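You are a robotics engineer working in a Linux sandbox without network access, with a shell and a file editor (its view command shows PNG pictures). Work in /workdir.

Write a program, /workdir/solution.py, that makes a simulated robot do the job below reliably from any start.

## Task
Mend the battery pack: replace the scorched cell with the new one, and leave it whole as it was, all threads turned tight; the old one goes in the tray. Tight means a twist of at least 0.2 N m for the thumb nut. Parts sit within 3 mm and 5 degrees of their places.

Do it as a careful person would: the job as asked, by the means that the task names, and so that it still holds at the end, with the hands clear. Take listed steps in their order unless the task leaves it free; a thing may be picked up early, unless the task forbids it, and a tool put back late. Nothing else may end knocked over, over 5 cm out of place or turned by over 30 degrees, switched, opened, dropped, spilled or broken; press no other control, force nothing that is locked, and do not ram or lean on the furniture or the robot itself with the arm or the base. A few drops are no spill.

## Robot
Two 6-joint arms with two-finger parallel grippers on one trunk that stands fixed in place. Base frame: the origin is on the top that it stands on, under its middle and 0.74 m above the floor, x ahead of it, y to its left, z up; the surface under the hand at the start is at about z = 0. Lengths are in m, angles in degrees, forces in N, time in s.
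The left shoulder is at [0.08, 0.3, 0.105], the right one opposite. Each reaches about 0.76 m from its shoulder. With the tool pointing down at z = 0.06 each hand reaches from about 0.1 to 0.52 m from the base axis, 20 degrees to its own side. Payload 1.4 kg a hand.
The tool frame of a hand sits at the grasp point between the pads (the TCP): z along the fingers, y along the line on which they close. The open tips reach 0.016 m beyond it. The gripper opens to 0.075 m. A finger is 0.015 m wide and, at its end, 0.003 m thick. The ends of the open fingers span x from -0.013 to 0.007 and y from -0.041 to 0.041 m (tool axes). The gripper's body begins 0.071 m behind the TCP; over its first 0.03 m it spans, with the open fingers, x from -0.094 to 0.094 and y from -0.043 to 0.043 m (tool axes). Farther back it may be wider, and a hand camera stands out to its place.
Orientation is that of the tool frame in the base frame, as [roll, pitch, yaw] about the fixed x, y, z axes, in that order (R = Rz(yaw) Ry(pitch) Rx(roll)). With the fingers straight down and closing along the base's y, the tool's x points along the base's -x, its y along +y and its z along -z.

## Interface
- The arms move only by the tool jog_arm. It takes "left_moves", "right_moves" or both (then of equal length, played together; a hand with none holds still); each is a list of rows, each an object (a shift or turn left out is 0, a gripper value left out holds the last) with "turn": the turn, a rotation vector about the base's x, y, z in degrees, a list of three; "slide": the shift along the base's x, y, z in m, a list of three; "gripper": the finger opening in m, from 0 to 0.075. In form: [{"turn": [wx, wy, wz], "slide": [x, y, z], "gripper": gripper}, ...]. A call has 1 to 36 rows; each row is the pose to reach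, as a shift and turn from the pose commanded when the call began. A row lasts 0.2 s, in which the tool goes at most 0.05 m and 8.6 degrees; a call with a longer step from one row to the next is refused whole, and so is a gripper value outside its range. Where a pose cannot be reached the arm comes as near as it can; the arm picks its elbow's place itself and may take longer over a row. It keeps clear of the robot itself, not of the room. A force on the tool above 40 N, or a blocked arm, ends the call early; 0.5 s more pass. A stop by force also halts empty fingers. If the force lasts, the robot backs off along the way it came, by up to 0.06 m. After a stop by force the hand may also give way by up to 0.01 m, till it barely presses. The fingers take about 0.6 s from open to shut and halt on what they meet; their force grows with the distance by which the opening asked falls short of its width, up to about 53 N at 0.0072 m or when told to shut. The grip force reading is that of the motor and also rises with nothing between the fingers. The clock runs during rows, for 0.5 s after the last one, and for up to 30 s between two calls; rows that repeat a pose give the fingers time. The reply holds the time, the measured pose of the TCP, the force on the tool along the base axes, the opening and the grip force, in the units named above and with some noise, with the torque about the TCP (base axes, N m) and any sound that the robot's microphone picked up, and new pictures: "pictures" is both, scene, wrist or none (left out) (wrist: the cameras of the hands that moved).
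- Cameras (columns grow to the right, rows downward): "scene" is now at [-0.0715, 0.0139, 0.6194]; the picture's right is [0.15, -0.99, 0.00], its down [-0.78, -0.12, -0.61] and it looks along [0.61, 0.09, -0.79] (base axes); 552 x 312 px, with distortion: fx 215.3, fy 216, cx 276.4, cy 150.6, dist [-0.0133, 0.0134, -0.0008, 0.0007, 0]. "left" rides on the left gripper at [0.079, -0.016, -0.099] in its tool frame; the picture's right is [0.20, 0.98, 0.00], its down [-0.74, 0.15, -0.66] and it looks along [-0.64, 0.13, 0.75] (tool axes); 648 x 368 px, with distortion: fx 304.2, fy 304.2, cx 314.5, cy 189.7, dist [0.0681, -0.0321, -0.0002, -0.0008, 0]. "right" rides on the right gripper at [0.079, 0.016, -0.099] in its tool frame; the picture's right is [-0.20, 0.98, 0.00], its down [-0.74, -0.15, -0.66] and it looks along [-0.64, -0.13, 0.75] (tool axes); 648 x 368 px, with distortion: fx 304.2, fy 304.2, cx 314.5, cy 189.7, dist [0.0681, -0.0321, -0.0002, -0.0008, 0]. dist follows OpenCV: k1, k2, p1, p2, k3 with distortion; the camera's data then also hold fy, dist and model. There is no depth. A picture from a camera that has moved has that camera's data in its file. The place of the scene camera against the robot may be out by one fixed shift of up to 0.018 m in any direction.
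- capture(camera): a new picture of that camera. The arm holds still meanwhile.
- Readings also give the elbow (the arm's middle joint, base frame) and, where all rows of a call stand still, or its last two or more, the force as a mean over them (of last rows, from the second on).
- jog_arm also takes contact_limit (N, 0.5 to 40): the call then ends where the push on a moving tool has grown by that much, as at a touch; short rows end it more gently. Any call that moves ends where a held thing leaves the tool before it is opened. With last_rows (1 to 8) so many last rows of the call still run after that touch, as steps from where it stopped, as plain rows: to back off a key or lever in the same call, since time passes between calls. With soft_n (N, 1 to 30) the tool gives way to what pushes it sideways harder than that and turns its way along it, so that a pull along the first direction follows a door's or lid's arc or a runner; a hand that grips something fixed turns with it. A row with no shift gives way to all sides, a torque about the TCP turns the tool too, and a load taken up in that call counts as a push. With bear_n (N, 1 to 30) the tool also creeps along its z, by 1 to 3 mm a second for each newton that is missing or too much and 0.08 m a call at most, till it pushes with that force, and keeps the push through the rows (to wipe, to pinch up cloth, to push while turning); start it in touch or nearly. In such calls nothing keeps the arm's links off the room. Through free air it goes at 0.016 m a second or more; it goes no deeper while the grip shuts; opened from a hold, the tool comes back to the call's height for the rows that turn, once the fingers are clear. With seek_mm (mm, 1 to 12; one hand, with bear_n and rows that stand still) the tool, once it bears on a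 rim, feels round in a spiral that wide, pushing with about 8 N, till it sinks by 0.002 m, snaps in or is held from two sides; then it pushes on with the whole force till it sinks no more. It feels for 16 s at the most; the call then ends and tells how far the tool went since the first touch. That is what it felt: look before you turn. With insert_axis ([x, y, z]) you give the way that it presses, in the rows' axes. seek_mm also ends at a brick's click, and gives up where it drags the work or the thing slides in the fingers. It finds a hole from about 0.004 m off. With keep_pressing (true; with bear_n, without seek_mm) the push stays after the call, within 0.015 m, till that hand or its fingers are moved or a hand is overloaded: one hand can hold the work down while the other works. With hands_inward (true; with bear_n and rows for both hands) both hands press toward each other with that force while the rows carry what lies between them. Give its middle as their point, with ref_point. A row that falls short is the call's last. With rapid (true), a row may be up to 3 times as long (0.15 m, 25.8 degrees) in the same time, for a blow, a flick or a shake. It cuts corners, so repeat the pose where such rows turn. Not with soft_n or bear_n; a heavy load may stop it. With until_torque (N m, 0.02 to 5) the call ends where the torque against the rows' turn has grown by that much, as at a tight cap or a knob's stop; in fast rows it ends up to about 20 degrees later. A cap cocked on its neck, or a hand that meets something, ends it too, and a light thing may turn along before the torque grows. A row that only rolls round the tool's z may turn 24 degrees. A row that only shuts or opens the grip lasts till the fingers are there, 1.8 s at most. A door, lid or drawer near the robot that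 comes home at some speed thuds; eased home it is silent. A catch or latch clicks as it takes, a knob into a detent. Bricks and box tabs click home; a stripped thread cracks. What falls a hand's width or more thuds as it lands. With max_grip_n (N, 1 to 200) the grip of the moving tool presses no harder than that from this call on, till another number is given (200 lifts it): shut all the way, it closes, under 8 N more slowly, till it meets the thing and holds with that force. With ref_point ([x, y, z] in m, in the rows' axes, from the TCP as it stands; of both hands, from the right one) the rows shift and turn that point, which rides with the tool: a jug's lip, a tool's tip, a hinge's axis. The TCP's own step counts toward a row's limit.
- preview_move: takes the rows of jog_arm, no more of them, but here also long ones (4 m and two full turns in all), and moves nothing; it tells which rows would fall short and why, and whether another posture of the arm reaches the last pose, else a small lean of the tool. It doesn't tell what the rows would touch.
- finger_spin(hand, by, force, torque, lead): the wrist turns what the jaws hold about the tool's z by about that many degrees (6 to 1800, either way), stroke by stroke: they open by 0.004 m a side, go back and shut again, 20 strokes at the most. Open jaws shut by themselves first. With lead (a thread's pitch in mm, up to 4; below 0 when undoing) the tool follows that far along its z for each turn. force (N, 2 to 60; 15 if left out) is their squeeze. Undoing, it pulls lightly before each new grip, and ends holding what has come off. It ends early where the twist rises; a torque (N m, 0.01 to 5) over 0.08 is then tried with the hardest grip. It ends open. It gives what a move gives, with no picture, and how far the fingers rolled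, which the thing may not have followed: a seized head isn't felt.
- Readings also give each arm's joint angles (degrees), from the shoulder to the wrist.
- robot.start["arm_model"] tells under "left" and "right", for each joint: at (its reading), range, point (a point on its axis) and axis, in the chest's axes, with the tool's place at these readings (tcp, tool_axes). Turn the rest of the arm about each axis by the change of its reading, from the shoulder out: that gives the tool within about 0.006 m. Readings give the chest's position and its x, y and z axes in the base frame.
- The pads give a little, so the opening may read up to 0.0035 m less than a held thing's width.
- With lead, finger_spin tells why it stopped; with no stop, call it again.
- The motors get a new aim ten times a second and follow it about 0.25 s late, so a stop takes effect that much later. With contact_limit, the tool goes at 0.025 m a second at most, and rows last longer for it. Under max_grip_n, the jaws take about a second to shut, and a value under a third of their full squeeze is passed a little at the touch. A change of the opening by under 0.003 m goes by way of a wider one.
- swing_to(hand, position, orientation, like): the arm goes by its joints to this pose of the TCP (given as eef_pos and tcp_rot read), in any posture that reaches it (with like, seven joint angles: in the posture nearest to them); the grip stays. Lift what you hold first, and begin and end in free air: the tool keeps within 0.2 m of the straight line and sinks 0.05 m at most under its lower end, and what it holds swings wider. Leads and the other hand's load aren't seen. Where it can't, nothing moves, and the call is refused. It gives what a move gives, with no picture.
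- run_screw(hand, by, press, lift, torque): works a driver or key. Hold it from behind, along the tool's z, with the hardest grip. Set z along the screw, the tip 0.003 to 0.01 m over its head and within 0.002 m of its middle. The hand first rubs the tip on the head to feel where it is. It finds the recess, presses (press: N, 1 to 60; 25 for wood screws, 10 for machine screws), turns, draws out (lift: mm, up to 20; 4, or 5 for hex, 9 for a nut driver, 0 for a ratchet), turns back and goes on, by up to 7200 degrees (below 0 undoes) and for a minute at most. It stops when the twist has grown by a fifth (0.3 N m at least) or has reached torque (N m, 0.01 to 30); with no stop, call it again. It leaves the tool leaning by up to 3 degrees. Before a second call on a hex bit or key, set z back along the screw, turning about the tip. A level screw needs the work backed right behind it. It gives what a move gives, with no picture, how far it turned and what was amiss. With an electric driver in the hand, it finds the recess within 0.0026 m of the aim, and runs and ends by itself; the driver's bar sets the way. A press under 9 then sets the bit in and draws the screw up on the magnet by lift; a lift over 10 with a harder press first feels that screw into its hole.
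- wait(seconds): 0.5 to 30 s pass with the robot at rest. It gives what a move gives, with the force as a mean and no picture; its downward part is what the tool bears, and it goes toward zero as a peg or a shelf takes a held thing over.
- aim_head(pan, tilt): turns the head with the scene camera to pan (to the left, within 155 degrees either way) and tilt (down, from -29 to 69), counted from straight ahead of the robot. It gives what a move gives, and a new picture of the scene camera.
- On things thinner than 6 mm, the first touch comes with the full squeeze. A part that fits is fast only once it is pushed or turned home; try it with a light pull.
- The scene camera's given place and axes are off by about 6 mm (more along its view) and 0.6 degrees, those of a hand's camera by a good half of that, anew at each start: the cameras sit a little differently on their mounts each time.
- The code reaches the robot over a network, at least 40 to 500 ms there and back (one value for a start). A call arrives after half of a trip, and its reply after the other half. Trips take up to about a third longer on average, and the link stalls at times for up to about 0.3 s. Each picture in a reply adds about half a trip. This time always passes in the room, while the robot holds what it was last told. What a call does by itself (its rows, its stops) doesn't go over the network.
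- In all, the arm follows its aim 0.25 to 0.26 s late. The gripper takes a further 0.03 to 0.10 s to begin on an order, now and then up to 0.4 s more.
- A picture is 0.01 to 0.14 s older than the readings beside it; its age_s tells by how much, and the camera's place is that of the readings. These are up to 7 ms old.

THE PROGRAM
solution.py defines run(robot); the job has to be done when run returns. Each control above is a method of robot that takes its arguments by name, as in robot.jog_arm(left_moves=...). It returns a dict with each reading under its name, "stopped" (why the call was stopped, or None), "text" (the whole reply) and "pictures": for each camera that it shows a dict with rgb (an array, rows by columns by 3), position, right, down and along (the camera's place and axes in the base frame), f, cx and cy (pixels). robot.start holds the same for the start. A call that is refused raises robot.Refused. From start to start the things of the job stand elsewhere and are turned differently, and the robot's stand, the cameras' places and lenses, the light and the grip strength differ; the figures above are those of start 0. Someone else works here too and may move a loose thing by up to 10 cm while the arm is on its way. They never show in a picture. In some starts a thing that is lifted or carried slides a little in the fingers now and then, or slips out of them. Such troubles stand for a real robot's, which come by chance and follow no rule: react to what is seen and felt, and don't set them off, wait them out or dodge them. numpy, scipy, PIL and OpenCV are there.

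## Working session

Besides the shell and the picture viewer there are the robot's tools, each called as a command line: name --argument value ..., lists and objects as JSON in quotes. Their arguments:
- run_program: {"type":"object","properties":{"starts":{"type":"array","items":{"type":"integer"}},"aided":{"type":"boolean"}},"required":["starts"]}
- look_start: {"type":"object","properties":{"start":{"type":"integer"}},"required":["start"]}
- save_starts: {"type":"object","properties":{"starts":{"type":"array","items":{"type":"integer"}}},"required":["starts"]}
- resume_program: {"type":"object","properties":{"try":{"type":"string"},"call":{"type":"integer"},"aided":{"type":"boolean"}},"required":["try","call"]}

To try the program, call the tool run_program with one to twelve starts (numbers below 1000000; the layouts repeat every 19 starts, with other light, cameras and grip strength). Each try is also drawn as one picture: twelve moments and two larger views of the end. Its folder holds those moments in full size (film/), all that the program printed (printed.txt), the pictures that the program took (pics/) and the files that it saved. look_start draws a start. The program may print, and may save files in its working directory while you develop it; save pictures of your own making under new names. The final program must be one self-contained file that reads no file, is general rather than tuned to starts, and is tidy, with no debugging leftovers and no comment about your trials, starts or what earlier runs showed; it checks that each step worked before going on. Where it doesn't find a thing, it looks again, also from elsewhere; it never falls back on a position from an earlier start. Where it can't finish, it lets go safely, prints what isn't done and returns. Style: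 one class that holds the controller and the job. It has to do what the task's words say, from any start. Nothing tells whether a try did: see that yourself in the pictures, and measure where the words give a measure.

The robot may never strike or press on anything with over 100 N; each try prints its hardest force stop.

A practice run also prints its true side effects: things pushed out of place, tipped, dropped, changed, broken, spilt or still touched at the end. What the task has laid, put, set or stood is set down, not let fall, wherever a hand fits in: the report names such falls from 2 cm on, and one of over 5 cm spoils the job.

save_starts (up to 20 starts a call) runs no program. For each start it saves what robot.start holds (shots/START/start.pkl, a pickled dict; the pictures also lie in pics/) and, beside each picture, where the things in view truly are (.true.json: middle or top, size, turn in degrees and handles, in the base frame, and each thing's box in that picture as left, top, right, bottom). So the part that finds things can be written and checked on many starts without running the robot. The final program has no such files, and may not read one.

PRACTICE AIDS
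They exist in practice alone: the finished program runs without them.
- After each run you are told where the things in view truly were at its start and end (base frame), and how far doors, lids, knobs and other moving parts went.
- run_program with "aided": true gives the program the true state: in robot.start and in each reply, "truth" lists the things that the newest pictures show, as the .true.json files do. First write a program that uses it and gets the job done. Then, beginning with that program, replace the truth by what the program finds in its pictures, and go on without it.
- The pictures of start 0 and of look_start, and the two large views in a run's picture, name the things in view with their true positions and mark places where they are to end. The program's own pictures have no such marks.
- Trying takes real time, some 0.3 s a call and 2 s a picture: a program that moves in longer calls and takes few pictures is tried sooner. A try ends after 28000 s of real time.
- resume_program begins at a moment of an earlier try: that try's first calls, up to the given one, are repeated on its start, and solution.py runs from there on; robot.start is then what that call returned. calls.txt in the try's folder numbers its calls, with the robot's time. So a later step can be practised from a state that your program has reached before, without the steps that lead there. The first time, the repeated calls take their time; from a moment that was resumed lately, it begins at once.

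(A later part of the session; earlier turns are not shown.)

```bash
cd /workdir; cat src/job.py
```

```text
    def fit_pack(self, view, guess, span):
        """The best of several fits of the pack to a picture."""
        def starts():
            yield guess
            yield search(view, shape, guess, span, np.radians([-10, -5, 0, 5, 10]), self.load())[0]
            for x, y in ((8, 0), (-8, 0), (0, 8), (0, -8), (16, 0), (-16, 0)):
                yield guess @ shifted(x * MM, y * MM)

        shape, doubt = self.pack_shape(), 3 * self.pack_doubt() + np.diag(spread(12, 12, 0, 0, 0, 5) ** 2)
        return best_of((fit(view, shape, guess, doubt, self.load(), start=start) for start in starts()), 0.78)

    def watch_pack(self, span=0.015):
        """Takes a picture and learns from it where the pack is; gives the fit, or None if it isn't there."""
        view = self.look()
        if self.held:
            self.inspect(view)
        found = self.fit_pack(view, self.pack, span)
        if found.support < 0.6 or found.count < 40:
            return None
        self.register(view, found)
        return found

    def inspect(self, view):
        """Measures how the held thing sits in the fingers."""
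        tool = self.tool()
        axes = np.kron(np.eye(2), tool[:3, :3])
        doubt = axes @ np.diag(spread(3, 0.4, 3, 0.5, 3, 0.5) ** 2) @ axes.T
        fits = (fit(view, self.held.shape, tool @ self.held.frame, doubt, self.scenery(),
                    start=tool @ shifted(z=slide * MM) @ self.held.frame) for slide in (0, -4, 4, 8))
        found = best_of(fits, 0.8)
        if found.support > 0.6:
            self.held.frame = inverse(tool) @ found.frame
        return found

    # ------------------------------------------------------------ finding things

    def survey(self):
        """Finds the things on the bench with the scene camera, keeping the best sight of each."""
        picture = self.call("capture", camera="scene")["pictures"]["scene"]
        view = develop(picture, camera_frame(picture))
        ball = np.stack(combine(*[[-0.036, 0.036]] * 3), -1)
        for side in ("left", "right"):
            foot = self.foot_of(side)
            frames = links(foot, backward(foot, self.read_tool(side)))
            chain = [foot * [1, 1, 0], *(frame[:3, 3] for frame in frames[1:5]), apply(frames[6], [-0.044, 0, -0.11])]
            for begin, end in zip(chain, chain[1:]):
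                hide(view, np.vstack([begin + ball, end + ball]), grey=True)
            hide(view, apply(frames[6], HULL[(HULL[:, 2] > -0.11) & (HULL[:, 0] < 0.02)]), grey=True)
        for name, shape in (("tray", TRAY), ("pack", self.pack_shape()), ("holder", HOLDER),
                            ("leaflet", LEAFLET), ("new cell", CELL)):
            if name == "leaflet":
                frame, _ = search(view, shape, flat(0.55, 0, -np.pi / 2) @ LEANING, 0.35, np.arange(-80, 81, 8) * DEG)
                frame, score = search(view, shape, frame, 0.025, np.arange(-6, 7, 2) * DEG)
            else:
                paint, rests = KINDS[name.split()[0]]
                frame, score = scan(view, shape, paint, rests[:1])
            if name not in self.surveyed or score > self.surveyed[name].score:
                self.surveyed[name] = Record(shape=shape, frame=frame, score=score)
            if self.surveyed[name].score > 0.3:
                cover(view, shape, self.surveyed[name].frame)

    def viewpoints(self, place, distance):
        """Tool frames from which the hand's camera sees a place from three sides; none if it is too far."""
        yaw, lean, more = combine(np.arange(0, 360, 15) * DEG, np.arange(0, 41, 10) * DEG, [0, 0.03])
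        tools = pose(place) @ downward(yaw, lean) @ shifted(0.02 + more, 0, -distance - more)
        room = self.rate(tools, rise=0)
        score = np.where(room > 0.005, room - 0.015 * lean - 0.1 * more, -1)
        roll = np.nan_to_num(self.joints_for(tools)[:, 5])
        return [tools[(score - 0.02 * abs(roll - wanted)).argmax()] for wanted in (0, -1.2, 1.2) if score.max() > -1]

    def roam(self, place, distance):
        """Yields pictures of a place from three sides, and then of the rest of the bench."""
        spots = np.stack(combine([0.15, 0.33, 0.51], np.arange(-0.45, 0.46, 0.18), [0.06]), -1)
        spots = spots[on_bench(*spots.T[:2])]
        for spot in [None, *spots[np.linalg.norm(spots - place, axis=1).argsort()]]:
            for tool in self.viewpoints(place, distance) if spot is None else self.viewpoints(spot, 0.1)[:1]:
                self.travel(tool, grip=None if self.held else 0.075)
                yield self.look(calibrate=not self.held)

    def seek_pack(self):
        """Finds the pack, and which way round it stands, from above it; gives the picture."""
        for view in self.roam(self.on_pack(0, 60), 0.09):
            for wide in (False, True):
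                guess = scan(view, self.pack_shape(), ORANGE if "lid" in self.fitted else TEAL,
                             [UPRIGHT])[0] if wide else self.pack
                found = max((self.fit_pack(view, guess @ turned(Z, turn), 0.05) for turn in (0, np.pi)),
                            key=lambda found: found.support)
                if found.support > 0.66 and found.count > 150:
                    self.pack = flat(*found.frame[:2, 3], heading(found.frame))
                    self.unsettle(0.03, 10)
                    self.register(view, found)
                    return view
        raise RuntimeError("the pack can't be found")

    def hover(self, goal, **options):
        """Takes the hand to goal(), a frame that depends on where the pack is seen."""
        for _ in range(3):
            aim = goal()
            self.travel(aim, **options)
            self.unsettle(0.001, 0.5)
            if not self.watch_pack():
                self.seek_pack()
            elif np.linalg.norm(goal()[:3, 3] - aim[:3, 3]) < 0.008:
                self.home = self.pack if self.home is None else self.home
                return
        raise RuntimeError("the pack can't be made out from near by")

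    def sight(self, view, name, span=0.025):
        """Seeks a loose thing in a picture, so far round its last place or, with no span, all over."""
        thing, others = self.things[name], self.scenery(name) + self.load()
        spins = span and thing.shape[:, 7].all() and abs(thing.frame[2, 2]) > 0.9
        if span:
            guesses = [thing.frame @ end for end in (UPRIGHT, FLIP)[:1 + (name == "new cell")]]
            guesses += [search(view, thing.shape, guess, span, [0] if spins else np.radians([-8, -4, 0, 4, 8]),
                               others)[0] for guess in guesses]
        else:
            for body in others:
                cover(view, *body)
            guesses = [scan(view, thing.shape, *KINDS[name.split()[0]])[0]]
        fits = [best_fit(view, thing.shape, guess, spread(8, 8, 1.5, 0.5, 0.5, 0.1 if spins else 5), others)
                for guess in guesses]
        found = max(fits, key=lambda found: found.support * (found.count > 25)
                    + search(view, thing.shape, found.frame, 2 * MM, others=others)[1])
        if found.support > 0.6 and found.count > 25:
            thing.frame = found.frame
        return thing.frame is found.frame

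    def locate(self, name):
        """Measures where a loose thing is; False if that is not where it was believed to be."""
        before, start, gap = self.things[name].frame, self.tool(), self.reading("finger_gap")
        near = self.sight(self.look(), name)
        if not (near or any(self.sight(view, name, None) for view in self.roam(before[:3, 3], 0.12))):
            raise RuntimeError(f"the {name} can't be found")
        now = self.things[name].frame
        if np.linalg.norm(now[:3, 3] - before[:3, 3]) > 0.008 or now[:3, 2] @ before[:3, 2] < 0.95:
            return False
        if not near:
            self.things[name].frame = pose(now[:3, 3], before[:3, :3])
            self.travel(start, grip=None if self.held else gap)
        return True

    def refine(self, name):
        """Corrects the place of a loose thing between the fingers, if a picture shows it well."""
        thing = self.things[name]
        found = best_fit(self.look(), thing.shape, thing.frame, spread(3, 3, 1.5, 0.5, 0.5, 1), self.scenery(name))
        if found.support > 0.6 and np.linalg.norm(difference(found.frame, thing.frame)[:3]) < 0.008:
            thing.frame = found.frame
        return found

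    def scorched_slot(self, view):
        """The one slot whose cell shows no colour of a sound one, if the picture tells."""
        pixels = np.argwhere(view.seen[::2, ::2])[:, ::-1] * 2.0
        depth, paint, _ = cast(view, [(self.pack_shape(), self.pack)], pixels)
        x, _, z = apply(inverse(self.pack), view.frame[:3, 3] + rays(view, pixels) * depth[:, None]).T / MM
        green = -sample(view.tone, pixels)[:, 1]
        sides = [green[(paint == TEAL) & (abs(x - slot) < 8) & (z > 33) & (z < 57)] for slot in SLOTS]
        colours = np.array([np.median(side) if len(side) > 15 else np.inf for side in sides])
        order = np.argsort(colours)
        return order[0] if colours[order[0]] < 0.15 and 0.3 < colours[order[1]] < np.inf else None

    # ------------------------------------------------------------ taking and setting down

    def on_pack(self, x, z):
        return apply(self.pack, np.stack(np.broadcast_arrays(x, 0, z), -1) * MM)

    def berth(self, name):
        """Where a part sits in the pack, as x and z, and how far above that it first catches; in mm."""
        if name.startswith("nut"):
            return POSTS[int(name[-1])], NUT_SEAT + THREAD, STUD_TOP - NUT_SEAT - THREAD
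        return (0, LID_SEAT, STUD_TOP - LID_SEAT) if name == "lid" else (SLOTS[self.slot], CELL_SEAT, SOCKET)

    def seat(self, name):
        return pose(self.on_pack(*self.berth(name)[:2]), self.pack[:3, :3])

    def hold(self, name, shape, frame):
        """Shuts the fingers on a thing that lies between them."""
        gap = self.grip(0, 40)
        if abs(gap + 0.0015 - 2 * bounds(shape)[0, 3]) > 0.004:
            raise RuntimeError(f"the fingers missed the {name}")
        self.things.pop(name, None)
        self.fitted.pop(name, None)
        self.held = Record(name=name, shape=shape, frame=inverse(self.tool()) @ frame, gap=gap)
        self.held.frame[1, 3] = 0

    def note_let_go(self):
        """Notes where the thing that has left the fingers will be: in its seat, or on the bench below."""
        name, shape, frame = self.held.name, self.held.shape, self.tool() @ self.held.frame
        x, z, mouth = self.berth(name)
        off = difference(frame, self.seat(name))[:3] / MM
        if np.hypot(*off[:2]) < 5 and off[2] < mouth - 2:
            self.fitted[name] = lifted(shape, x, z)
        else:
            self.things[name] = Record(shape=shape, frame=flat(*frame[:2, 3], heading(frame)) @ resting(shape, UPRIGHT))
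        self.held = None

    def lose(self):
        self.lost = self.held.name
        self.note_let_go()
        raise RuntimeError(f"the {self.lost} slipped out of the fingers")

    def release(self, wider=0.012):
        if self.held:
            self.note_let_go()
        self.grip(min(0.075, self.reading("finger_gap") + wider))

    def rise(self, height, **options):
        self.move(self.eased(raised(self.tool(), height)), **options)

    def pick(self, name, grasps):
        """Picks a loose thing up by the grasp that has most room; False if none has any."""
        thing = self.things[name]
        spins = ALL_ROUND if thing.shape[:, 7].all() else ALL_ROUND[:1]
        for _ in range(4):
            tools = (thing.frame @ spins[:, None] @ grasps).reshape(-1, 4, 4)
            score = np.where(abs(tools[:, 2, 1]) < 0.1, self.rate(tools, [name], 0.04), -1)
            if score.max() < 0.004:
                return False
            effort = np.abs(np.nan_to_num(self.joints_for(tools)) - self.joints()).max(1)
            spin, number = divmod((score - 0.002 * effort).argmax(), len(grasps))
            thing.frame, chosen = thing.frame @ spins[spin], grasps[number]
            clear = apply(thing.frame, skin(thing.shape))[:, 2].max() - apply(thing.frame @ chosen, HULL)[:, 2].min()
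            self.travel(self.eased(raised(thing.frame @ chosen, clear + 0.022)),
                        grip=2 * bounds(thing.shape)[0, 3] + 0.02)
            if self.locate(name):
                self.move(raised(thing.frame @ chosen, 0.01))
                self.refine(name)
                self.move(thing.frame @ chosen, pace=0.005)
                self.settle(thing.frame @ chosen, MM, 1)
                self.hold(name, thing.shape, thing.frame)
                return True
        raise RuntimeError(f"the {name} doesn't stay where it is seen")

    def fetch(self, name, grasps, makeshifts):
        """Picks a thing up by one of the grasps, if need be after moving it by a makeshift one."""
        if not self.pick(name, grasps):
            if self.pick(name, makeshifts):
                self.park(grasps)
            if not self.pick(name, grasps):
                raise RuntimeError(f"the hand can't get at the {name}")

    def bench_place(self, tilt, *later):
        """A free place of the bench for the held thing, tilted so, that also suits one of each later set of grasps."""
        x, y, yaw = combine(np.arange(0.1, 0.48, 0.02), np.arange(-0.42, 0.43, 0.02), np.arange(0, 360, 20) * DEG)
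        out = np.hypot(x - self.foot[0], y - self.foot[1])
        places = (flat(x, y, yaw) @ resting(self.held.shape, tilt))[on_bench(x, y) & (out > 0.17) & (out < 0.39)]
        apart = self.room(places, skin(self.held.shape))
        score = 0.7 * apart
        for grasps in [[inverse(self.held.frame)], *later]:
            left = score > 0
            score[left] = np.minimum(score[left], np.max([self.rate(places[left] @ tool) for tool in grasps], axis=0))
        if score.max() <= 0:
            raise RuntimeError(f"there is no room for the {self.held.name}")
        way = np.linalg.norm(places[:, :3, 3] - self.tool()[:3, 3], axis=1)
        return places[np.where(score > 0, score + 0.05 * apart.clip(0, 0.08) - 0.01 * way, -1).argmax()]

    def set_down(self, place, height=0.02, wider=0.014):
        """Brings the held thing to rest at a place, and opens the fingers."""
        self.travel(raised(place, height) @ inverse(self.held.frame))
        self.inspect(self.look())
        goal = place @ inverse(self.held.frame)
        self.move(raised(goal, -4 * MM), pace=0.004, touch=True)
        self.move(raised(self.tool(), -0.5 * MM), touch=True)
        name = self.held.name
        self.release(wider)
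        self.things[name].frame = place

    def park(self, *later):
        """Sets the held thing down, as it hangs, on a free place of the bench."""
        axis = (self.tool() @ self.held.frame)[2, :3]
        tilt = turned(Y, np.round(np.arctan2(-axis[0], axis[2]) / (np.pi / 2)) * np.pi / 2)
        self.set_down(self.bench_place(tilt, *later))
        self.rise(0.04)

    def take(self, name, shape, grasps):
< truncated lines 275-414 >
...n tools[self.rate(tools, ["pack"], 0).argmax()]

    def tray_place(self, tool):
        """The best place for a cell in the tray, if the hand gets there in this grasp."""
        x, y, yaw = combine(np.linspace(-0.04, 0.04, 5), np.linspace(-0.026, 0.026, 5), np.arange(0, 360, 15) * DEG)
        places = self.things["tray"].frame @ flat(x, y, yaw, 36.5 * MM)
        score = self.rate(places @ tool, rise=0.045).clip(None, 0.015) - 0.05 * np.hypot(x, y)
        return places[score.argmax()] if score.max() > 0.003 else None

    def in_tray(self, name):
        place = apply(inverse(self.things["tray"].frame), self.things[name].frame[:3, 3])
        return (np.abs(place[:2]) < TRAY[0, 2:4] - 0.01).all()

    def discard_old_cell(self):
        name = "old cell"
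        if name in self.things and self.in_tray(name):
            return
        if name in self.fitted:
            self.take(name, SCORCHED, TOP_GRASPS)
            self.rise(0.032, pace=0.005)
            self.move(self.beside_pack(self.tool()), pace=0.008)
        else:
            self.stand_up(name)
            self.fetch(name, TOP_GRASPS[:1], grasp(18, np.arange(-50, 61, 10)))
        for _ in range(5):
            place = self.tray_place(inverse(self.held.frame))
            if place is None:
                fitting = [tool for tool in grasp(18, np.arange(20, 61, 10)) if self.tray_place(tool) is not None]
                if not fitting:
                    raise RuntimeError("the tray is out of reach")
                self.park(fitting[1:2] or fitting)
                self.fetch(name, np.array(fitting[1:2] or fitting), TOP_GRASPS[:1])
                continue
            self.travel(raised(place, 0.045) @ inverse(self.held.frame))
            if self.locate("tray"):
                self.set_down(place, 0.045)
                return self.rise(0.04)
        raise RuntimeError("the tray doesn't stay where it is seen")

    def fit_new_cell(self):
        name = "new cell"
        if name in self.fitted:
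            return
        self.stand_up(name)
        self.fetch(name, TOP_GRASPS[:1], grasp(18, np.arange(-50, 61, 10)))
        turns = turned(Z, np.array([0, np.pi]))
        turn = turns[slack(self.joints_for(raised(self.seat(name) @ turns, 0.03) @ TOP_GRASPS[0])).argmax()]
        self.hover(lambda: self.beside_pack(raised(self.seat(name) @ turn, 0.032) @ inverse(self.held.frame)))
        self.move(raised(self.seat(name) @ turn, 0.032) @ inverse(self.held.frame), pace=0.008)
        self.watch_pack()
        self.insert(turn)
        self.rise(0.035)

    # ------------------------------------------------------------ the lid: contact board and spacer together

    def take_lid_off(self):
        if "lid" in self.fitted:
            self.take("lid", LID, LID_GRASPS)
            self.rise(0.04, pace=0.004)
            self.park()

    def fit_lid(self):
        if "lid" in self.fitted:
            return
        fitting = slack(self.joints_for(raised(self.seat("lid") @ LID_GRASPS, 0.04))) > 2
        self.fetch("lid", LID_GRASPS[fitting], grasp(5, *combine(np.arange(-20, 41, 10), [0, 180])))
        self.hover(lambda: self.beside_pack(raised(self.seat("lid"), 0.042) @ inverse(self.held.frame)))
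        self.move(raised(self.seat("lid"), 0.04) @ inverse(self.held.frame), pace=0.008)
        self.watch_pack()
        self.insert(UPRIGHT)
        self.rise(0.035)

    # ------------------------------------------------------------ the nuts

    def at_nut(self, post, height, roll):
        """The tool round a nut that stands so many mm above its seat, with the last joint at roll degrees."""
        return self.over(self.on_pack(POSTS[post], NUT_SEAT + 23.5 + height), roll * DEG)

    def nut_height(self, post):
        return np.clip(PITCH * self.undone[post] / 360, 0, THREAD)

    def count_turn(self, post, begin, end):
        """Notes that a nut is turned with the last joint going from one roll to another."""
        yaws = np.unwrap(heading(self.at_nut(post, 0, np.linspace(begin, end, 4))))
        self.undone[post] += 0.992 * (yaws[-1] - yaws[0]) / DEG
        self.fitted[f"nut {post}"] = lifted(NUT, POSTS[post], NUT_SEAT + self.nut_height(post))

    def reach_nut(self, post, roll):
        self.hover(lambda: self.at_nut(post, 20, roll), grip=0.034)
        self.move(self.at_nut(post, self.nut_height(post), roll))
        self.settle(self.at_nut(post, self.nut_height(post), roll), tries=1)

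    def swing_back(self, post, begin, end, *before):
        """After any paths and openings given, lets go of a nut and turns back round it, over the terminals."""
        height = self.nut_height(post)
        hump = (6 - height) * np.minimum(1, np.minimum(4 * EASE, 6 * (1 - EASE)))
        back = self.joints_for(self.at_nut(post, height + hump, begin + (end - begin) * EASE))
        if not self.follow(*before, 0.036, back, rapid=True):
            raise RuntimeError(f"the hand was stopped at a nut ({self.reply['stopped']})")
        self.unsettle(0.001, 0.7)
        if not (self.watch_pack() or self.watch_pack(0.04)):
            raise RuntimeError("the pack has shifted under the hand")

    def twirl(self, post, turn, push=0):
        """One stroke that turns a loose nut to the left by up to so many degrees, aimed so many mm too deep."""
        begin = np.sign(turn) * ROLL
        end = begin - 2 * ROLL * np.clip(turn / STROKE, -1, 1)
        self.count_turn(post, begin, end)
        path = self.joints_for(self.at_nut(post, self.nut_height(post) - push, begin + (end - begin) * EASE))
        self.swing_back(post, end, begin, 0.022, path)

    def came_off(self, post):
        """Whether the pack still lies flat, rather than hanging from the nut in the fingers."""
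        view, shape = self.look(), self.pack_shape()
        self.inspect(view)
        lift = difference(self.tool() @ self.held.frame, self.seat(self.held.name))[2]
        pivot = -np.sign(POSTS[post]) * BASE[0, 2]
        hanging = self.pack @ shifted(pivot) @ turned(Y, lift / (pivot - POSTS[post] * MM)) @ shifted(-pivot)
        lying, hanging = (best_of((fit(view, shape, frame, spread(4, 4, 1, 1, 0.5, 3), self.load(),
                                       start=frame @ shifted(x * MM)) for x in (0, -4, 4)), 0.85)
                          for frame in (self.pack, hanging))
        return lift > 0.004 and lying.support > max(0.45, hanging.support)

    def take_nut_off(self, post):
        """Undoes a nut, the last of its thread under a light pull, and parks it."""
        name = f"nut {post}"
        if name not in self.fitted:
            return
        if not any(self.undone):
            self.bring_pack_near(0.005)
        self.reach_nut(post, ROLL)
        while self.undone[post] < FREE_TURN - 180:
            self.twirl(post, FREE_TURN - 140 - self.undone[post])
        height, turn = self.nut_height(post), FREE_TURN + 40 - self.undone[post]
        end = ROLL - 2 * ROLL * (turn / STROKE if turn > 20 else 1)
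        self.count_turn(post, ROLL, end)
        self.hold(name, NUT, raised(self.seat(name), (height - THREAD) * MM))
        share = np.linspace(0, 1, 21)[1:]
        path = self.at_nut(post, height + np.minimum(4, 8 * share), ROLL + (end - ROLL) * share)
        jammed = not self.follow(self.joints_for(path), rapid=True, until_torque=0.08)
        self.rise(0.009, pace=0.003)
        if not self.came_off(post):
            self.held, roll = None, self.joints()[5] / DEG
            back = min(ROLL, roll + 120 * jammed)
            self.undone[post] = FREE_TURN + 70 if jammed else self.undone[post]
            self.count_turn(post, roll, back)
            self.follow(self.joints_for(self.at_nut(post, THREAD, roll + (back - roll) * share)))
            raise RuntimeError(f"the {name} hasn't come off")
        self.undone[post] = FREE_TURN
        self.rise(0.012, pace=0.005)
        self.watch_pack()
        self.park()

    def fit_nut(self, post):
        name = f"nut {post}"
        if name in self.fitted:
            return
        self.fetch(name, grasp(10.5)[None], grasp(10.5, np.arange(-30, 41, 10)))
        turns = turned(Z, np.pi * (1 - post) + np.radians([-40, 40, -90, 90, 180]))
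        fitting = self.rate(raised(self.seat(name) @ turns, 0.02) @ grasp(10.5), ["pack"], 0.003) > 0.008
        turn = turns[fitting.argmax()]
        self.hover(lambda: raised(self.seat(name) @ turn, 0.026) @ inverse(self.held.frame))
        self.insert(turn)
        self.rise(0.022)

    def bear_on(self, post, twist, sweep):
        """Turns a nut to the right, pressing the pack to the bench through it; True if it resists with that twist."""
        joints = self.joints_for(self.at_nut(post, 0.5, np.linspace(0, sweep, 32) - ROLL))
        spot = self.on_pack(0.75 * POSTS[post], NUT_SEAT)
        press = -25 * np.array([levers(self.foot + self.shift, angles + self.offsets, spot)[2]
                                for angles in joints]) / STIFFNESS
        share = np.linspace(0, 1, 6)[1:, None]
        if abs(self.grip(0) + 0.0015 - 2 * NUT[0, 2]) > 0.004:
            raise RuntimeError(f"the fingers missed the nut {post}")
        if not self.follow(joints[0] + share * press[0], touch=True):
            raise RuntimeError(f"the hand was stopped at a nut ({self.reply['stopped']})")
        resists = not self.follow((joints + press)[1:], until_torque=twist, touch=True)
        if resists and "torque" not in self.reply["stopped"]:
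            raise RuntimeError(f"the hand was stopped at a nut ({self.reply['stopped']})")
        if not resists:
            self.follow(joints[-1] + (1 - share) * press[-1])
        self.swing_back(post, self.joints()[5] / DEG, -ROLL)
        return resists

    def tighten_nut(self, post):
        """Runs a nut down its thread, feels it seat, and slowly turns it tight."""
        self.reach_nut(post, -ROLL)
        while self.undone[post] > 100:
            self.twirl(post, 50 - self.undone[post], push=3 * (self.undone[post] > FREE_TURN - 400))
        for twist, sweep, strokes in ((0.12, 2 * ROLL, 12), (0.26, 60, 3)):
            if not any(self.bear_on(post, twist, sweep) for _ in range(strokes)):
                raise RuntimeError(f"the nut {post} doesn't get tight")
        self.rise(0.02)

    # ------------------------------------------------------------ the job

    def choose_arm(self):
        """Surveys the bench and takes the arm that has to stretch least."""
        def stretch(side):
            places = np.array([self.surveyed[name].frame[:3, 3] for name in ("pack", "pack", "tray", "new cell")])
            return ((np.hypot(*(places - self.foot_of(side)).T[:2]) - 0.38).clip(0) ** 2).sum()

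        self.survey()
        self.use(min(("left", "right"), key=stretch))
        self.pack = self.surveyed["pack"].frame
        self.note_survey(np.zeros(3))
        self.look(calibrate=True)

    def note_survey(self, error):
        self.things = {name: Record(shape=thing.shape, frame=pose(error) @ thing.frame)
                       for name, thing in self.surveyed.items()
                       if name in ("tray", "new cell") or name != "pack" and thing.score > 0.3}

    def get_bearings(self):
        """Looks at the pack from three sides to learn the arm's errors and which cell is scorched."""
        self.slot = self.scorched_slot(self.seek_pack())
        self.survey()
        error = (self.pack - self.surveyed["pack"].frame)[:3, 3]
        self.note_survey(error * (np.linalg.norm(error) < 0.04))
        for tool in self.viewpoints(self.on_pack(0, 60), 0.08)[1:]:
            self.travel(tool)
            view = self.look(calibrate=True)
            found = self.fit_pack(view, self.pack, 0.025)
            if found.support > 0.6:
                self.register(view, found)
                self.slot = self.scorched_slot(view) if self.slot is None else self.slot
        if self.slot is None:
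            raise RuntimeError("no cell can be told as the scorched one")
        for name in ("tray", "new cell"):
            if self.surveyed[name].score < 0.3:
                self.locate(name)
        del self.fitted[f"cell {self.slot}"]
        self.fitted["old cell"] = lifted(SCORCHED, SLOTS[self.slot], CELL_SEAT)
        cell = self.things["new cell"]
        cell.shape, cell.frame = for_slot(CELL, self.slot), cell.frame @ turned(Y, np.pi * self.slot)

    def check_pack(self):
        """Draws the hand clear and sees that the pack stands whole."""
        self.seek_pack()

    def recover(self):
        """Gets the hand free and empty after a step has failed, and finds what has slipped from it."""
        if self.held:
            self.rise(0.015)
            self.park()
        else:
            self.release(0.01)
            self.rise(0.04)
        if self.lost in self.things and not self.in_tray(self.lost):
            self.locate(self.lost)
        self.lost = None

    def attempt(self, step, *arguments):
        for tries_left in (4, 3, 2, 1, 0):
            try:
                if tries_left < 4:
                    self.recover()
                return step(*arguments)
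            except (RuntimeError, self.robot.Refused) as trouble:
                if not tries_left:
                    raise
                print(f"Trying again: {trouble}")

    def give_up(self):
        """Leaves the hand empty and clear, as far as that can be done safely."""
        self.lost = None
        try:
            self.recover()
        except (RuntimeError, self.robot.Refused) as trouble:
            print(f"The hand can't get clear: {trouble}")

    def mend(self):
        steps = [("find the scorched cell", self.get_bearings),
                 ("bring the pack within reach", self.bring_pack_near),
                 ("stand the new cell the right way up", self.stand_up, "new cell"),
                 ("take off the first nut", self.take_nut_off, 0),
                 ("take off the second nut", self.take_nut_off, 1),
                 ("take off the board and spacer", self.take_lid_off),
                 ("put the scorched cell in the tray", self.discard_old_cell),
                 ("fit the new cell", self.fit_new_cell),
                 ("fit the spacer and board", self.fit_lid),
                 ("fit the first nut", self.fit_nut, 0),
                 ("tighten the first nut", self.tighten_nut, 0),
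                 ("fit the second nut", self.fit_nut, 1),
                 ("tighten the second nut", self.tighten_nut, 1),
                 ("put the pack back in its place", self.put_pack_back),
                 ("check the pack", self.check_pack)]
        self.choose_arm()
        for number, (_, *step) in enumerate(steps):
            try:
                self.attempt(*step)
            except (RuntimeError, self.robot.Refused) as trouble:
                self.give_up()
                print(f"Stopped, as {trouble}. Not done: {', '.join(step[0] for step in steps[number:])}.")
                return
        print("The pack is mended.")
```

```bash
cd /workdir; sed -n 272,418p src/job.py
```

```text
        self.rise(0.04)

    def take(self, name, shape, grasps):
        """Grips a part that sits in the pack."""
        chosen = grasps[slack(self.joints_for(raised(self.seat(name) @ grasps, 0.035))).argmax()]
        self.hover(lambda: self.eased(raised(self.seat(name) @ chosen, 0.04)), grip=2 * bounds(shape)[0, 3] + 0.014)
        self.move(raised(self.seat(name) @ chosen, 0.004))
        self.watch_pack()
        self.settle(self.seat(name) @ chosen)
        self.hold(name, shape, self.seat(name))

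    def insert(self, turn):
        """Feels the held part, turned so, down into its seat, trying the likeliest spots first, and lets it go."""
        goal = self.seat(self.held.name) @ turn @ inverse(self.held.frame)
        mouth = self.berth(self.held.name)[2] * MM
        spots = np.stack(combine(*[np.arange(-4, 4.1, 0.25) * MM] * 2), -1)
        chance = np.exp(-np.linalg.norm(spots, axis=1) / MM)
        for _ in range(16):
            aim = shifted(*spots[chance.argmax()]) @ goal
            self.move(raised(aim, mouth + 4 * MM), pace=0.008)
            self.settle(raised(aim, mouth + 4 * MM), 0.5 * MM)
            self.move(raised(aim, mouth - 8 * MM), pace=0.003, touch=True)
            reached = difference(self.tool(), goal)[:3]
            if reached[2] < mouth - 4 * MM:
                break
            chance *= 1 - 0.95 * np.exp(-(np.linalg.norm(spots - reached[:2], axis=1) / (1.1 * MM)) ** 4)
        else:
            self.move(raised(aim, mouth + 8 * MM))
            raise RuntimeError(f"the {self.held.name} doesn't go in")
        goal = shifted(*reached[:2]) @ goal
        for sway in (0, 2, 4):
            self.move(raised(goal, -5 * MM), pace=0.004, touch=True)
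            if difference(self.tool(), goal)[2] < 3 * MM:
                self.move(raised(self.tool(), -MM), touch=True)
                return self.release()
            angle = np.arange(1, 17) * np.pi / 4
            ring = shifted(np.cos(angle) * (sway + 2) * MM, np.sin(angle) * (sway + 2) * MM) @ raised(self.tool(), -4 * MM)
            self.follow(self.joints_for(ring), touch=True)
        self.move(raised(goal, mouth + 8 * MM), pace=0.005)
        raise RuntimeError(f"the {self.held.name} doesn't go home")

    # ------------------------------------------------------------ the whole pack

    def carry_plan(self, place):
        """The pack's way to a place, the best grasp for it, and the least room along it."""
        step = difference(place, self.pack)
        way = np.array([nudged(self.pack, step * share) for share in np.linspace(0, 1, 9)])
        apart = self.room(way, skin(BASE), ["pack"])
        lean, yaw, along = combine(np.arange(-20, 31, 10), [0, 180], np.arange(-30, 31, 10))
        grasps = grasp(LID_SEAT + 5, lean, yaw, along)
        tools = way[::2, None] @ grasps
        score = self.rate(tools.reshape(-1, 4, 4), ["pack"], 0.035).reshape(5, -1).min(0)
        roll = np.nan_to_num(self.joints_for(tools)[..., 5])
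        score[np.ptp(roll, axis=0) > np.pi] = -1
        best = (score.clip(None, 0.02) - 1e-4 * abs(lean) - 1.5e-4 * abs(along)).argmax()
        return grasps[best], min(score[best], apart.min() - min(apart[0], apart[-1], 0.02) + 0.012)

    def carry_pack(self, place):
        """Carries the closed pack, just clear of the bench, to a place."""
        chosen, room = self.carry_plan(place)
        if room < 0.003:
            raise RuntimeError("there is no way to carry the pack")
        self.hover(lambda: self.eased(raised(self.pack @ chosen, 0.04)), grip=0.042)
        self.move(self.pack @ chosen, pace=0.008)
        self.settle(self.pack @ chosen, MM, 1)
        if abs(self.grip(0) - 0.026) > 0.004:
            raise RuntimeError("the fingers missed the pack")
        chosen = inverse(self.pack) @ self.tool()
        try:
            self.rise(0.014, pace=0.004)
            self.settle(raised(self.pack @ chosen, 0.009), 2 * MM, 1)
            self.move(raised(place @ chosen, 0.009), pace=0.01)
            self.move(raised(place @ chosen, -0.007), pace=0.003, touch=True)
        finally:
            frame = self.tool() @ inverse(chosen)
            self.pack = flat(*frame[:2, 3], heading(frame))
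            self.unsettle(0.005, 3)
        self.release()
        self.rise(0.035)
        if not self.watch_pack():
            self.seek_pack()

    def work_room(self, places):
        """For each place of the pack, the hand's room while it turns the nuts."""
        score = np.full(len(places), np.inf)
        for x, roll in zip(*combine(POSTS, [0, -110, 110, -55, 55])):
            left = score > 0
            nuts = (places[left] @ shifted(x * MM, 0, (NUT_SEAT + 24) * MM))[:, :3, 3]
            score[left] = np.minimum(score[left], self.rate(self.over(nuts, roll * DEG), ["pack", "new cell"], 0.028))
        return score

    def bring_pack_near(self, enough=0.017):
        """Draws the pack to where the wrist can turn both nuts, unless it has enough room there."""
        if self.work_room(self.pack[None])[0] > enough:
            return
        x, y, turn = combine(*[np.arange(-0.2, 0.21, 0.02)] * 2, np.arange(-60, 61, 15) * DEG)
        places = flat(x + self.pack[0, 3], y + self.pack[1, 3], turn + heading(self.pack))
        ends = scatter(places, np.array([[-0.1, 0, 0], [0.1, 0, 0]]))
        score = np.minimum(self.work_room(places), self.room(places, skin(BASE), ["pack"])).clip(None, 0.03)
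        score[~on_bench(ends[..., 0], ends[..., 1]).all(1)] = -1
        order = np.argsort(0.1 * np.hypot(x, y) + 0.008 * abs(turn) - score)
        for place in places[order[score[order] > 0.012]][:150]:
            if self.carry_plan(place)[1] > 0.008:
                return self.carry_pack(place)
        raise RuntimeError("there is no place where the hand could turn the nuts")

    def put_pack_back(self):
        if np.linalg.norm(difference(self.home, self.pack) * [1, 1, 0, 0, 0, 0.1]) > 0.012:
            self.carry_pack(self.home)

    # ------------------------------------------------------------ the cells

    def stand_up(self, name):
        """Gets a cell to stand on the bench with its frame upright; an inverted one is laid down on the way."""
        for _ in range(4):
            up = self.things[name].frame[2, 2]
            if up > 0.7:
                return
            if up > -0.7:
                self.fetch(name, grasp(8, [-52, 52]), grasp(0, np.arange(52, 129, 19)))
            else:
                self.fetch(name, grasp(-8, [-128, 128]), grasp(-18, np.arange(130, 241, 10)))
                self.change_ends(name)
            self.set_down(self.bench_place(UPRIGHT))
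            self.rise(0.04)
            self.locate(name)
        raise RuntimeError(f"the {name} doesn't stay standing")

    def change_ends(self, name):
        """Lays the held cell down and, with the fingers close about it, swings over to its other end."""
        side = np.sign(self.tool()[2, 0])
        grasps = grasp(np.linspace(-8, 8, 13), side * np.linspace(128, 52, 13))
        self.set_down(self.bench_place(turned(Y, side * np.pi / 2), grasps[6:7], grasps[12:]), wider=0.01)
        cell = self.things[name]
        self.follow(self.joints_for(raised(cell.frame, MM) @ grasps))
        self.refine(name)
        self.settle(cell.frame @ grasps[-1], MM)
        self.hold(name, cell.shape, cell.frame)

    def beside_pack(self, tool):
        """The tool shifted out of the row, to the side where it has more room."""
        tools = pose(np.outer([-0.045, 0.045], self.pack[:3, 1])) @ tool
        return tools[self.rate(tools, ["pack"], 0).argmax()]

    def tray_place(self, tool):
        """The best place for a cell in the tray, if the hand gets there in this grasp."""
        x, y, yaw = combine(np.linspace(-0.04, 0.04, 5), np.linspace(-0.026, 0.026, 5), np.arange(0, 360, 15) * DEG)
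```

```bash
cd /workdir; cat src/ctrl.py
```

```text
def finger_edges(gap):
    """The outline of both fingers' ends as the hand's camera sees it, in the tool's frame."""
    points, ways = [], []
    for side in (-1, 1):
        corners = (FINGER + [0, gap / 2, 0]) * [1, side, 1]
        for first, count in ((0, 30), (1, 5), (3, 16), (4, 24)):
            span = corners[first + 1] - corners[first]
            points.append(corners[first] + np.linspace(0.12, 0.88, count)[:, None] * span)
            ways.append(np.tile(-side * span / np.linalg.norm(span), (count, 1)))
    points = np.vstack(points)
    return Record(points=points, ways=np.vstack(ways),
                  paints=np.repeat([[TABLE], [BLACK]], len(points), 1))


class PackMender:
    """Drives one arm, by sight of its hand camera, through the exchange of the cell."""

    def __init__(self, robot):
        self.robot, self.reply = robot, robot.start
        self.side = self.pack = self.home = self.slot = self.held = self.lost = self.aim = None
        self.fitted = {"base": BASE, "lid": lifted(LID, 0, LID_SEAT)}
        self.fitted.update({f"nut {k}": lifted(NUT, x, NUT_SEAT) for k, x in enumerate(POSTS)})
        self.fitted.update({f"cell {k}": lifted(for_slot(CELL, k), x, CELL_SEAT) for k, x in enumerate(SLOTS)})
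        self.things, self.surveyed, self.undone = {}, {}, [0, 0]

    # ------------------------------------------------------------ the arm

    def use(self, side):
        """Takes this arm as the working one, knowing nothing yet of its errors."""
        self.side, self.foot = side, self.foot_of(side)
        self.offsets, self.play, self.shift = np.zeros(6), np.zeros(6), np.zeros(3)
        ties = np.eye(12)
        ties[6:9, :6] = -levers(self.foot, self.joints(), self.reading("eef_pos"))[:3]
        sizes = np.r_[np.radians([0.01, 0.8, 0.8, 3, 2, 3]), 0.002, 0.002, 0.002, 0.05, 0.05, 0.5]
        self.doubt = ties @ np.diag(sizes ** 2) @ ties.T
        self.mount = inverse(self.read_tool(side)) @ camera_frame(self.robot.start["pictures"][side])
        self.mount_doubt = np.diag(spread(4, 4, 4, 0.4, 0.4, 0.4) ** 2)

    def foot_of(self, side):
        return np.array(self.reply["chest position"]) + [0.06, 0.3 if side == "left" else -0.3, 0]

    def call(self, control, **arguments):
        self.reply = {**self.reply, **getattr(self.robot, control)(**arguments)}
        return self.reply

    def reading(self, name):
        return self.reply[f"{self.side}_{name}"]

    def read_tool(self, side):
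        turn = Rotation.from_euler("xyz", self.reply[f"{side}_tcp_rot"], degrees=True)
        return pose(self.reply[f"{side}_eef_pos"], turn.as_matrix())

    def joints(self):
        return backward(self.foot, self.read_tool(self.side))

    def tool_at(self, joints):
        return forward(self.foot + self.shift, joints + self.offsets + self.play)

    def tool(self):
        """Where the tool truly is, as far as the pictures have told."""
        return self.tool_at(self.joints())

    def joints_for(self, tool):
        return backward(self.foot + self.shift, tool) - self.offsets - self.play

    def over(self, place, roll):
        """The tool pointing down at places, with the arm's last joint at these angles."""
        yaw = np.arctan2(place[..., 1] - self.foot[1], place[..., 0] - self.foot[0]) - roll
        for _ in range(4):
            yaw = yaw + np.nan_to_num(self.joints_for(pose(place) @ downward(yaw))[..., 5] - roll)
        return pose(place) @ downward(yaw)

    def eased(self, tool):
        """The tool leaned outward about its tip as far as the wrist needs."""
        out = tool[:3, 3] - self.foot
        tools = turned(np.cross(out, Z) / np.hypot(*out[:2]), np.arange(0, 60, 2) * DEG) @ pose(turn=tool[:3, :3])
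        tools[:, :3, 3] = tool[:3, 3]
        return tools[np.argmax(slack(self.joints_for(tools)) > 0)]

    def follow(self, *parts, grip=None, touch=False, **options):
        """Plays paths of joint angles, each led by the joints' friction, and openings between them.

        After a path that ends in touch, the next one starts from its aim, not from where the tool is.
        """
        last = aim = self.joints() if self.aim is None else self.aim
        start, rows = forward(self.foot, last), []
        longest = np.array([0.048, 0.147]) * (3 if options.get("rapid") else 1)
        for part in parts:
            if np.isscalar(part):
                rows.append((rows[-1][0] if rows else np.zeros(6), part))
                continue
            steps = np.diff(part, axis=0, prepend=[last])
            lead = FRICTION * np.tanh(steps * len(part) ** 0.5 / (0.12 * DEG))
            for goal in list(part + lead) + [part[-1] + lead[-1], part[-1]]:
                step = difference(forward(self.foot, goal), forward(self.foot, aim))
                count = int((np.linalg.norm(step.reshape(2, 3), axis=1) / longest).max()) + 1
                rows += [(difference(tool, start), grip)
                         for tool in forward(self.foot, np.linspace(aim, goal, count + 1)[1:])]
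                aim, grip = goal, None
            last = part[-1]
        done, self.aim = np.zeros(6), None
        for first in range(0, len(rows), 36):
            moves = []
            for shift, opening in rows[first:first + 36]:
                turn = rotvec(rotation(shift[3:]) @ rotation(done[3:]).T)
                moves.append({"slide": (shift[:3] - done[:3]).tolist(), "turn": (turn / DEG).tolist()})
                if opening is not None:
                    moves[-1]["gripper"] = opening
            done = shift
            stopped = self.call("jog_arm", **{f"{self.side}_moves": moves}, **options)["stopped"]
            if self.held and self.reading("finger_gap") < self.held.gap - 0.006:
                self.lose()
            if stopped:
                return False
        self.aim = last if touch else None
        return True

    def line(self, begin, end, pace=0.015):
        """Joint angles that take the tool straight from one frame to another."""
        step = difference(end, begin)
        count = int(max(np.linalg.norm(step[:3]) / pace, np.linalg.norm(step[3:]) / (6 * DEG))) + 1
        return self.joints_for(np.array([nudged(begin, step * (k + 1) / count) for k in range(count)]))

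    def arc(self, begin, end):
        """Joint angles that lead evenly from one posture to another."""
        tools = forward(self.foot, np.linspace(begin, end, 9))
        steps = np.array([difference(b, a) for a, b in zip(tools, tools[1:])]).reshape(-1, 2, 3)
        count = int(8 * (np.linalg.norm(steps, axis=2) / [0.03, 7 * DEG]).max()) + 1
        return np.linspace(begin, end, count + 1)[1:]

    def move(self, goal, pace=0.015, **options):
        path = self.line(self.tool(), goal, pace)
        if slack(path).min() < -2:
            raise RuntimeError("a place is out of the arm's reach")
        if not self.follow(path, **options):
            raise RuntimeError(f"the hand was stopped ({self.reply['stopped']})")

    def settle(self, goal, within=0.7 * MM, tries=2):
        """Works off what friction has left between the tool and its goal."""
        for _ in range(tries):
            miss = difference(goal, self.tool())
            if np.linalg.norm(miss[:3]) < within and np.linalg.norm(miss[3:]) < within / 0.08:
                break
            self.move(goal)

    def grip(self, width, force=200):
        self.follow(width, width, max_grip_n=force, touch=self.aim is not None)
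        return self.reading("finger_gap")

    # ------------------------------------------------------------ keeping clear

    def obstacles(self):
        """The (shape, frame) bodies that stand on the bench, the robot's own included, by name."""
        bodies = {name: (thing.shape if name == "tray" else bounds(thing.shape), thing.frame)
                  for name, thing in self.things.items()}
        if "leaflet" in bodies:
            bodies["wall"] = WALL, self.things["leaflet"].frame @ inverse(LEANING)
        return {**bodies, "pack": (bounds(BASE), self.pack), "stand": (STAND, np.eye(4)),
                "idle hand": (IDLE_HAND, self.read_tool("left" if self.side == "right" else "right"))}

    def room(self, frames, points, ignore=()):
        """For each frame, how near the points that it carries come to anything."""
        cloud = scatter(frames, points)
        return np.min([distance(shape, apply(inverse(frame), cloud)).min(-1)
                       for name, (shape, frame) in self.obstacles().items() if name not in ignore], axis=0)

    def arm_room(self, tools, points=HULL, ignore=()):
        """The same for the tool at these frames, and for the forearm behind it."""
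        forearm = links(self.foot, self.joints_for(tools))[2]
        return np.fmin(self.room(tools, points, ignore),
                       self.room(forearm, np.outer([0, 0.5, 1], FOREARM), ["stand"]) - 0.05)

    def rate(self, tools, ignore=(), rise=0.025):
        """How well the hand fits in at each of these frames: its room in m, negative if it doesn't."""
        margin = np.minimum(slack(self.joints_for(tools)), slack(self.joints_for(raised(tools, rise))))
        score = np.full(len(tools), -1.0)
        fits = margin > 1
        fits[fits] = scatter(tools[fits], HULL[HULL[:, 2] < -0.03])[..., 2].min(-1) > 0.008
        score[fits] = self.arm_room(tools[fits], HULL, ignore).clip(None, 0.04) * (margin[fits] / 8).clip(0.5, 1)
        return score

    def routes(self, goal):
        """Yields ways to a goal, in parts of joint angles: first the plain ones, then ones by random detours."""
        start, dice = self.tool(), np.random.default_rng(0)
        heights = (0, 0.05, 0.08, 0.11, 0.14, 0.17, 0.2)
        for detour, height in zip(*combine(range(30), heights)):
            tops = [self.eased(raised(tool, max(0, height - tool[2, 3]))) for tool in (start, goal)]
            high = self.joints_for(np.array(tops))
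            middle = self.tool_at(high.mean(0))
            if detour == 0:
                vias = []
            elif detour == 1:
                vias = [self.joints_for(self.eased(pose((tops[0] + tops[1])[:3, 3] / 2, middle[:3, :3])))]
            else:
                vias = [(high.mean(0) + dice.normal(size=6) * np.radians([15, 15, 20, 20, 20, 20])).clip(*LIMITS)]
            stops = [high[0], *vias, high[1]]
            if np.isfinite(stops).all():
                parts = [self.line(start, tops[0], 0.025)] if height > start[2, 3] else []
                parts += [np.vstack([self.arc(a, b) for a, b in zip(stops, stops[1:])])]
                parts += [self.line(tops[1], goal, 0.025)] if height > goal[2, 3] else []
                if slack(np.vstack(parts)).min() > -2:
                    yield parts

    def travel(self, goal, **options):
        """Takes the hand, and what it holds, to a goal on the way that keeps best clear."""
        def room(joints):
            tools = self.tool_at(joints)
            return np.minimum(self.arm_room(tools, points), scatter(tools, points)[..., 2].min(-1) + 0.01)

        self.play = np.zeros(6)
        if slack(self.joints_for(goal)) < -1:
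            raise RuntimeError("a place is out of the arm's reach")
        points = HULL if self.held is None else np.vstack([HULL, apply(self.held.frame, skin(self.held.shape))])
        at_ends = room(np.array([self.joints(), self.joints_for(goal)])).min()
        best = Record(cost=np.inf, room=-np.inf)
        for number, parts in enumerate(self.routes(goal)):
            path = np.vstack([self.joints(), *parts])
            rooms = room(np.linspace(path[:-1], path[1:], 3)[1:])
            cost = (30 * np.exp(-rooms / 0.006) + 200 * np.exp(-rooms / 0.002)).sum() + len(path) + 2 * len(parts)
            if cost < best.cost:
                best = Record(cost=cost, room=rooms.min(), parts=parts)
            if number > 12 and best.room > min(at_ends - MM, 0.015):
                break
        if best.room < min(at_ends, 0.003) - 0.003:
            raise RuntimeError("the arm finds no way to a place")
        if not self.follow(*best.parts, **options):
            raise RuntimeError(f"the hand was stopped on its way ({self.reply['stopped']})")

    # ------------------------------------------------------------ the hand's camera

    def look(self, calibrate=False):
        """A picture of the hand's camera, with the fingers masked out."""
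        view = develop(self.call("capture", camera=self.side)["pictures"][self.side], self.mount)
        gap = self.reading("finger_gap")
        if calibrate:
            self.calibrate(view, gap)
        for hull in (FINGER[:5], np.vstack([FINGER[[0, 4, 5]], FINGER_ROOT])):
            for side in (-1, 1):
                hide(view, (hull + [0, gap / 2, 0]) * [1, side, 1])
        hide(view, (CARRIAGE - [0, gap / 2, 0]) * [1, -1 if self.side == "left" else 1, 1])
        view.frame = self.tool() @ self.mount
        return view

    def calibrate(self, view, gap):
        """Learns from the fingers' outline how the camera sits on the hand."""
        found = fit(view, None, np.eye(4), self.mount_doubt, edges=finger_edges(gap),
                    reaches=(26, 18, 12, 8, 5, 3, 2, 2))
        if found.support > 0.6:
            self.mount = view.frame = inverse(found.frame) @ self.mount
            self.mount_doubt = np.linalg.inv(np.linalg.inv(self.mount_doubt) + found.certainty)

    def bearing(self, state, play=1.0):
        """How the arm's errors, the pack's place and the joints' play bear on the pack as seen, and their doubt."""
        posture = self.foot + self.shift + state[6:9], self.joints() + self.offsets + state[:6] + state[12:]
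        pack = nudged(self.pack, LEVEL @ state[9:12])
        turns = -levers(*posture, pack[:3, 3])
        return Record(camera=forward(*posture) @ self.mount, pack=pack, doubt=block_diag(self.doubt, play * np.diag(PLAY ** 2)),
                      slopes=np.hstack([turns, -np.eye(6, 3), LEVEL, turns]))

    def pack_doubt(self):
        """How far the pack may appear from where it is believed to be."""
        now = self.bearing(np.zeros(18))
        return now.slopes @ now.doubt @ now.slopes.T

    def register(self, view, found):
        """Kalman step: a fit of the pack corrects the arm's errors and the pack's place.

        A surprising height or tilt is put down to passing play, a surprising place to the pack having moved.
        """
        seen, state = inverse(view.frame) @ found.frame, np.zeros(18)
        noise = np.linalg.inv(found.certainty + np.diag(spread(20, 20, 20, 9, 9, 9) ** -2))
        miss, doubt = difference(self.bearing(state).camera @ seen, self.pack), self.pack_doubt() + noise
        upright, level = (miss[k] @ np.linalg.solve(doubt[k][:, k], miss[k]) for k in ([2, 3, 4], [0, 1, 5]))
        if level > 16 + upright:
            self.unsettle(np.hypot(*miss[:2]), miss[5] / DEG)
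        for _ in range(3):
            now = self.bearing(state, max(1, upright / 6) ** 2)
            gain = now.doubt @ now.slopes.T @ np.linalg.inv(now.slopes @ now.doubt @ now.slopes.T + noise)
            state = gain @ (difference(now.camera @ seen, now.pack) + now.slopes @ state)
        self.doubt = (now.doubt - gain @ now.slopes @ now.doubt)[:12, :12]
        self.offsets, self.shift, self.play = self.offsets + state[:6], self.shift + state[6:9], state[12:]
        self.pack = nudged(self.pack, LEVEL @ state[9:12])
        view.frame = self.tool() @ self.mount

    def unsettle(self, shift, turn):
        """The pack may have moved by about so much."""
        self.doubt[9:, 9:] += np.diag([shift, shift, turn * DEG]) ** 2

    def pack_shape(self):
        return np.vstack(list(self.fitted.values()))

    def load(self):
        """What the hand holds, as a list of (shape, frame) bodies."""
        return [(self.held.shape, self.tool() @ self.held.frame)] if self.held else []

    def scenery(self, without=None):
        """The pack and the loose things, as a list of (shape, frame) bodies."""
        return [(self.pack_shape(), self.pack)] + [(thing.shape, thing.frame)
                                                   for name, thing in self.things.items() if name != without]
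```

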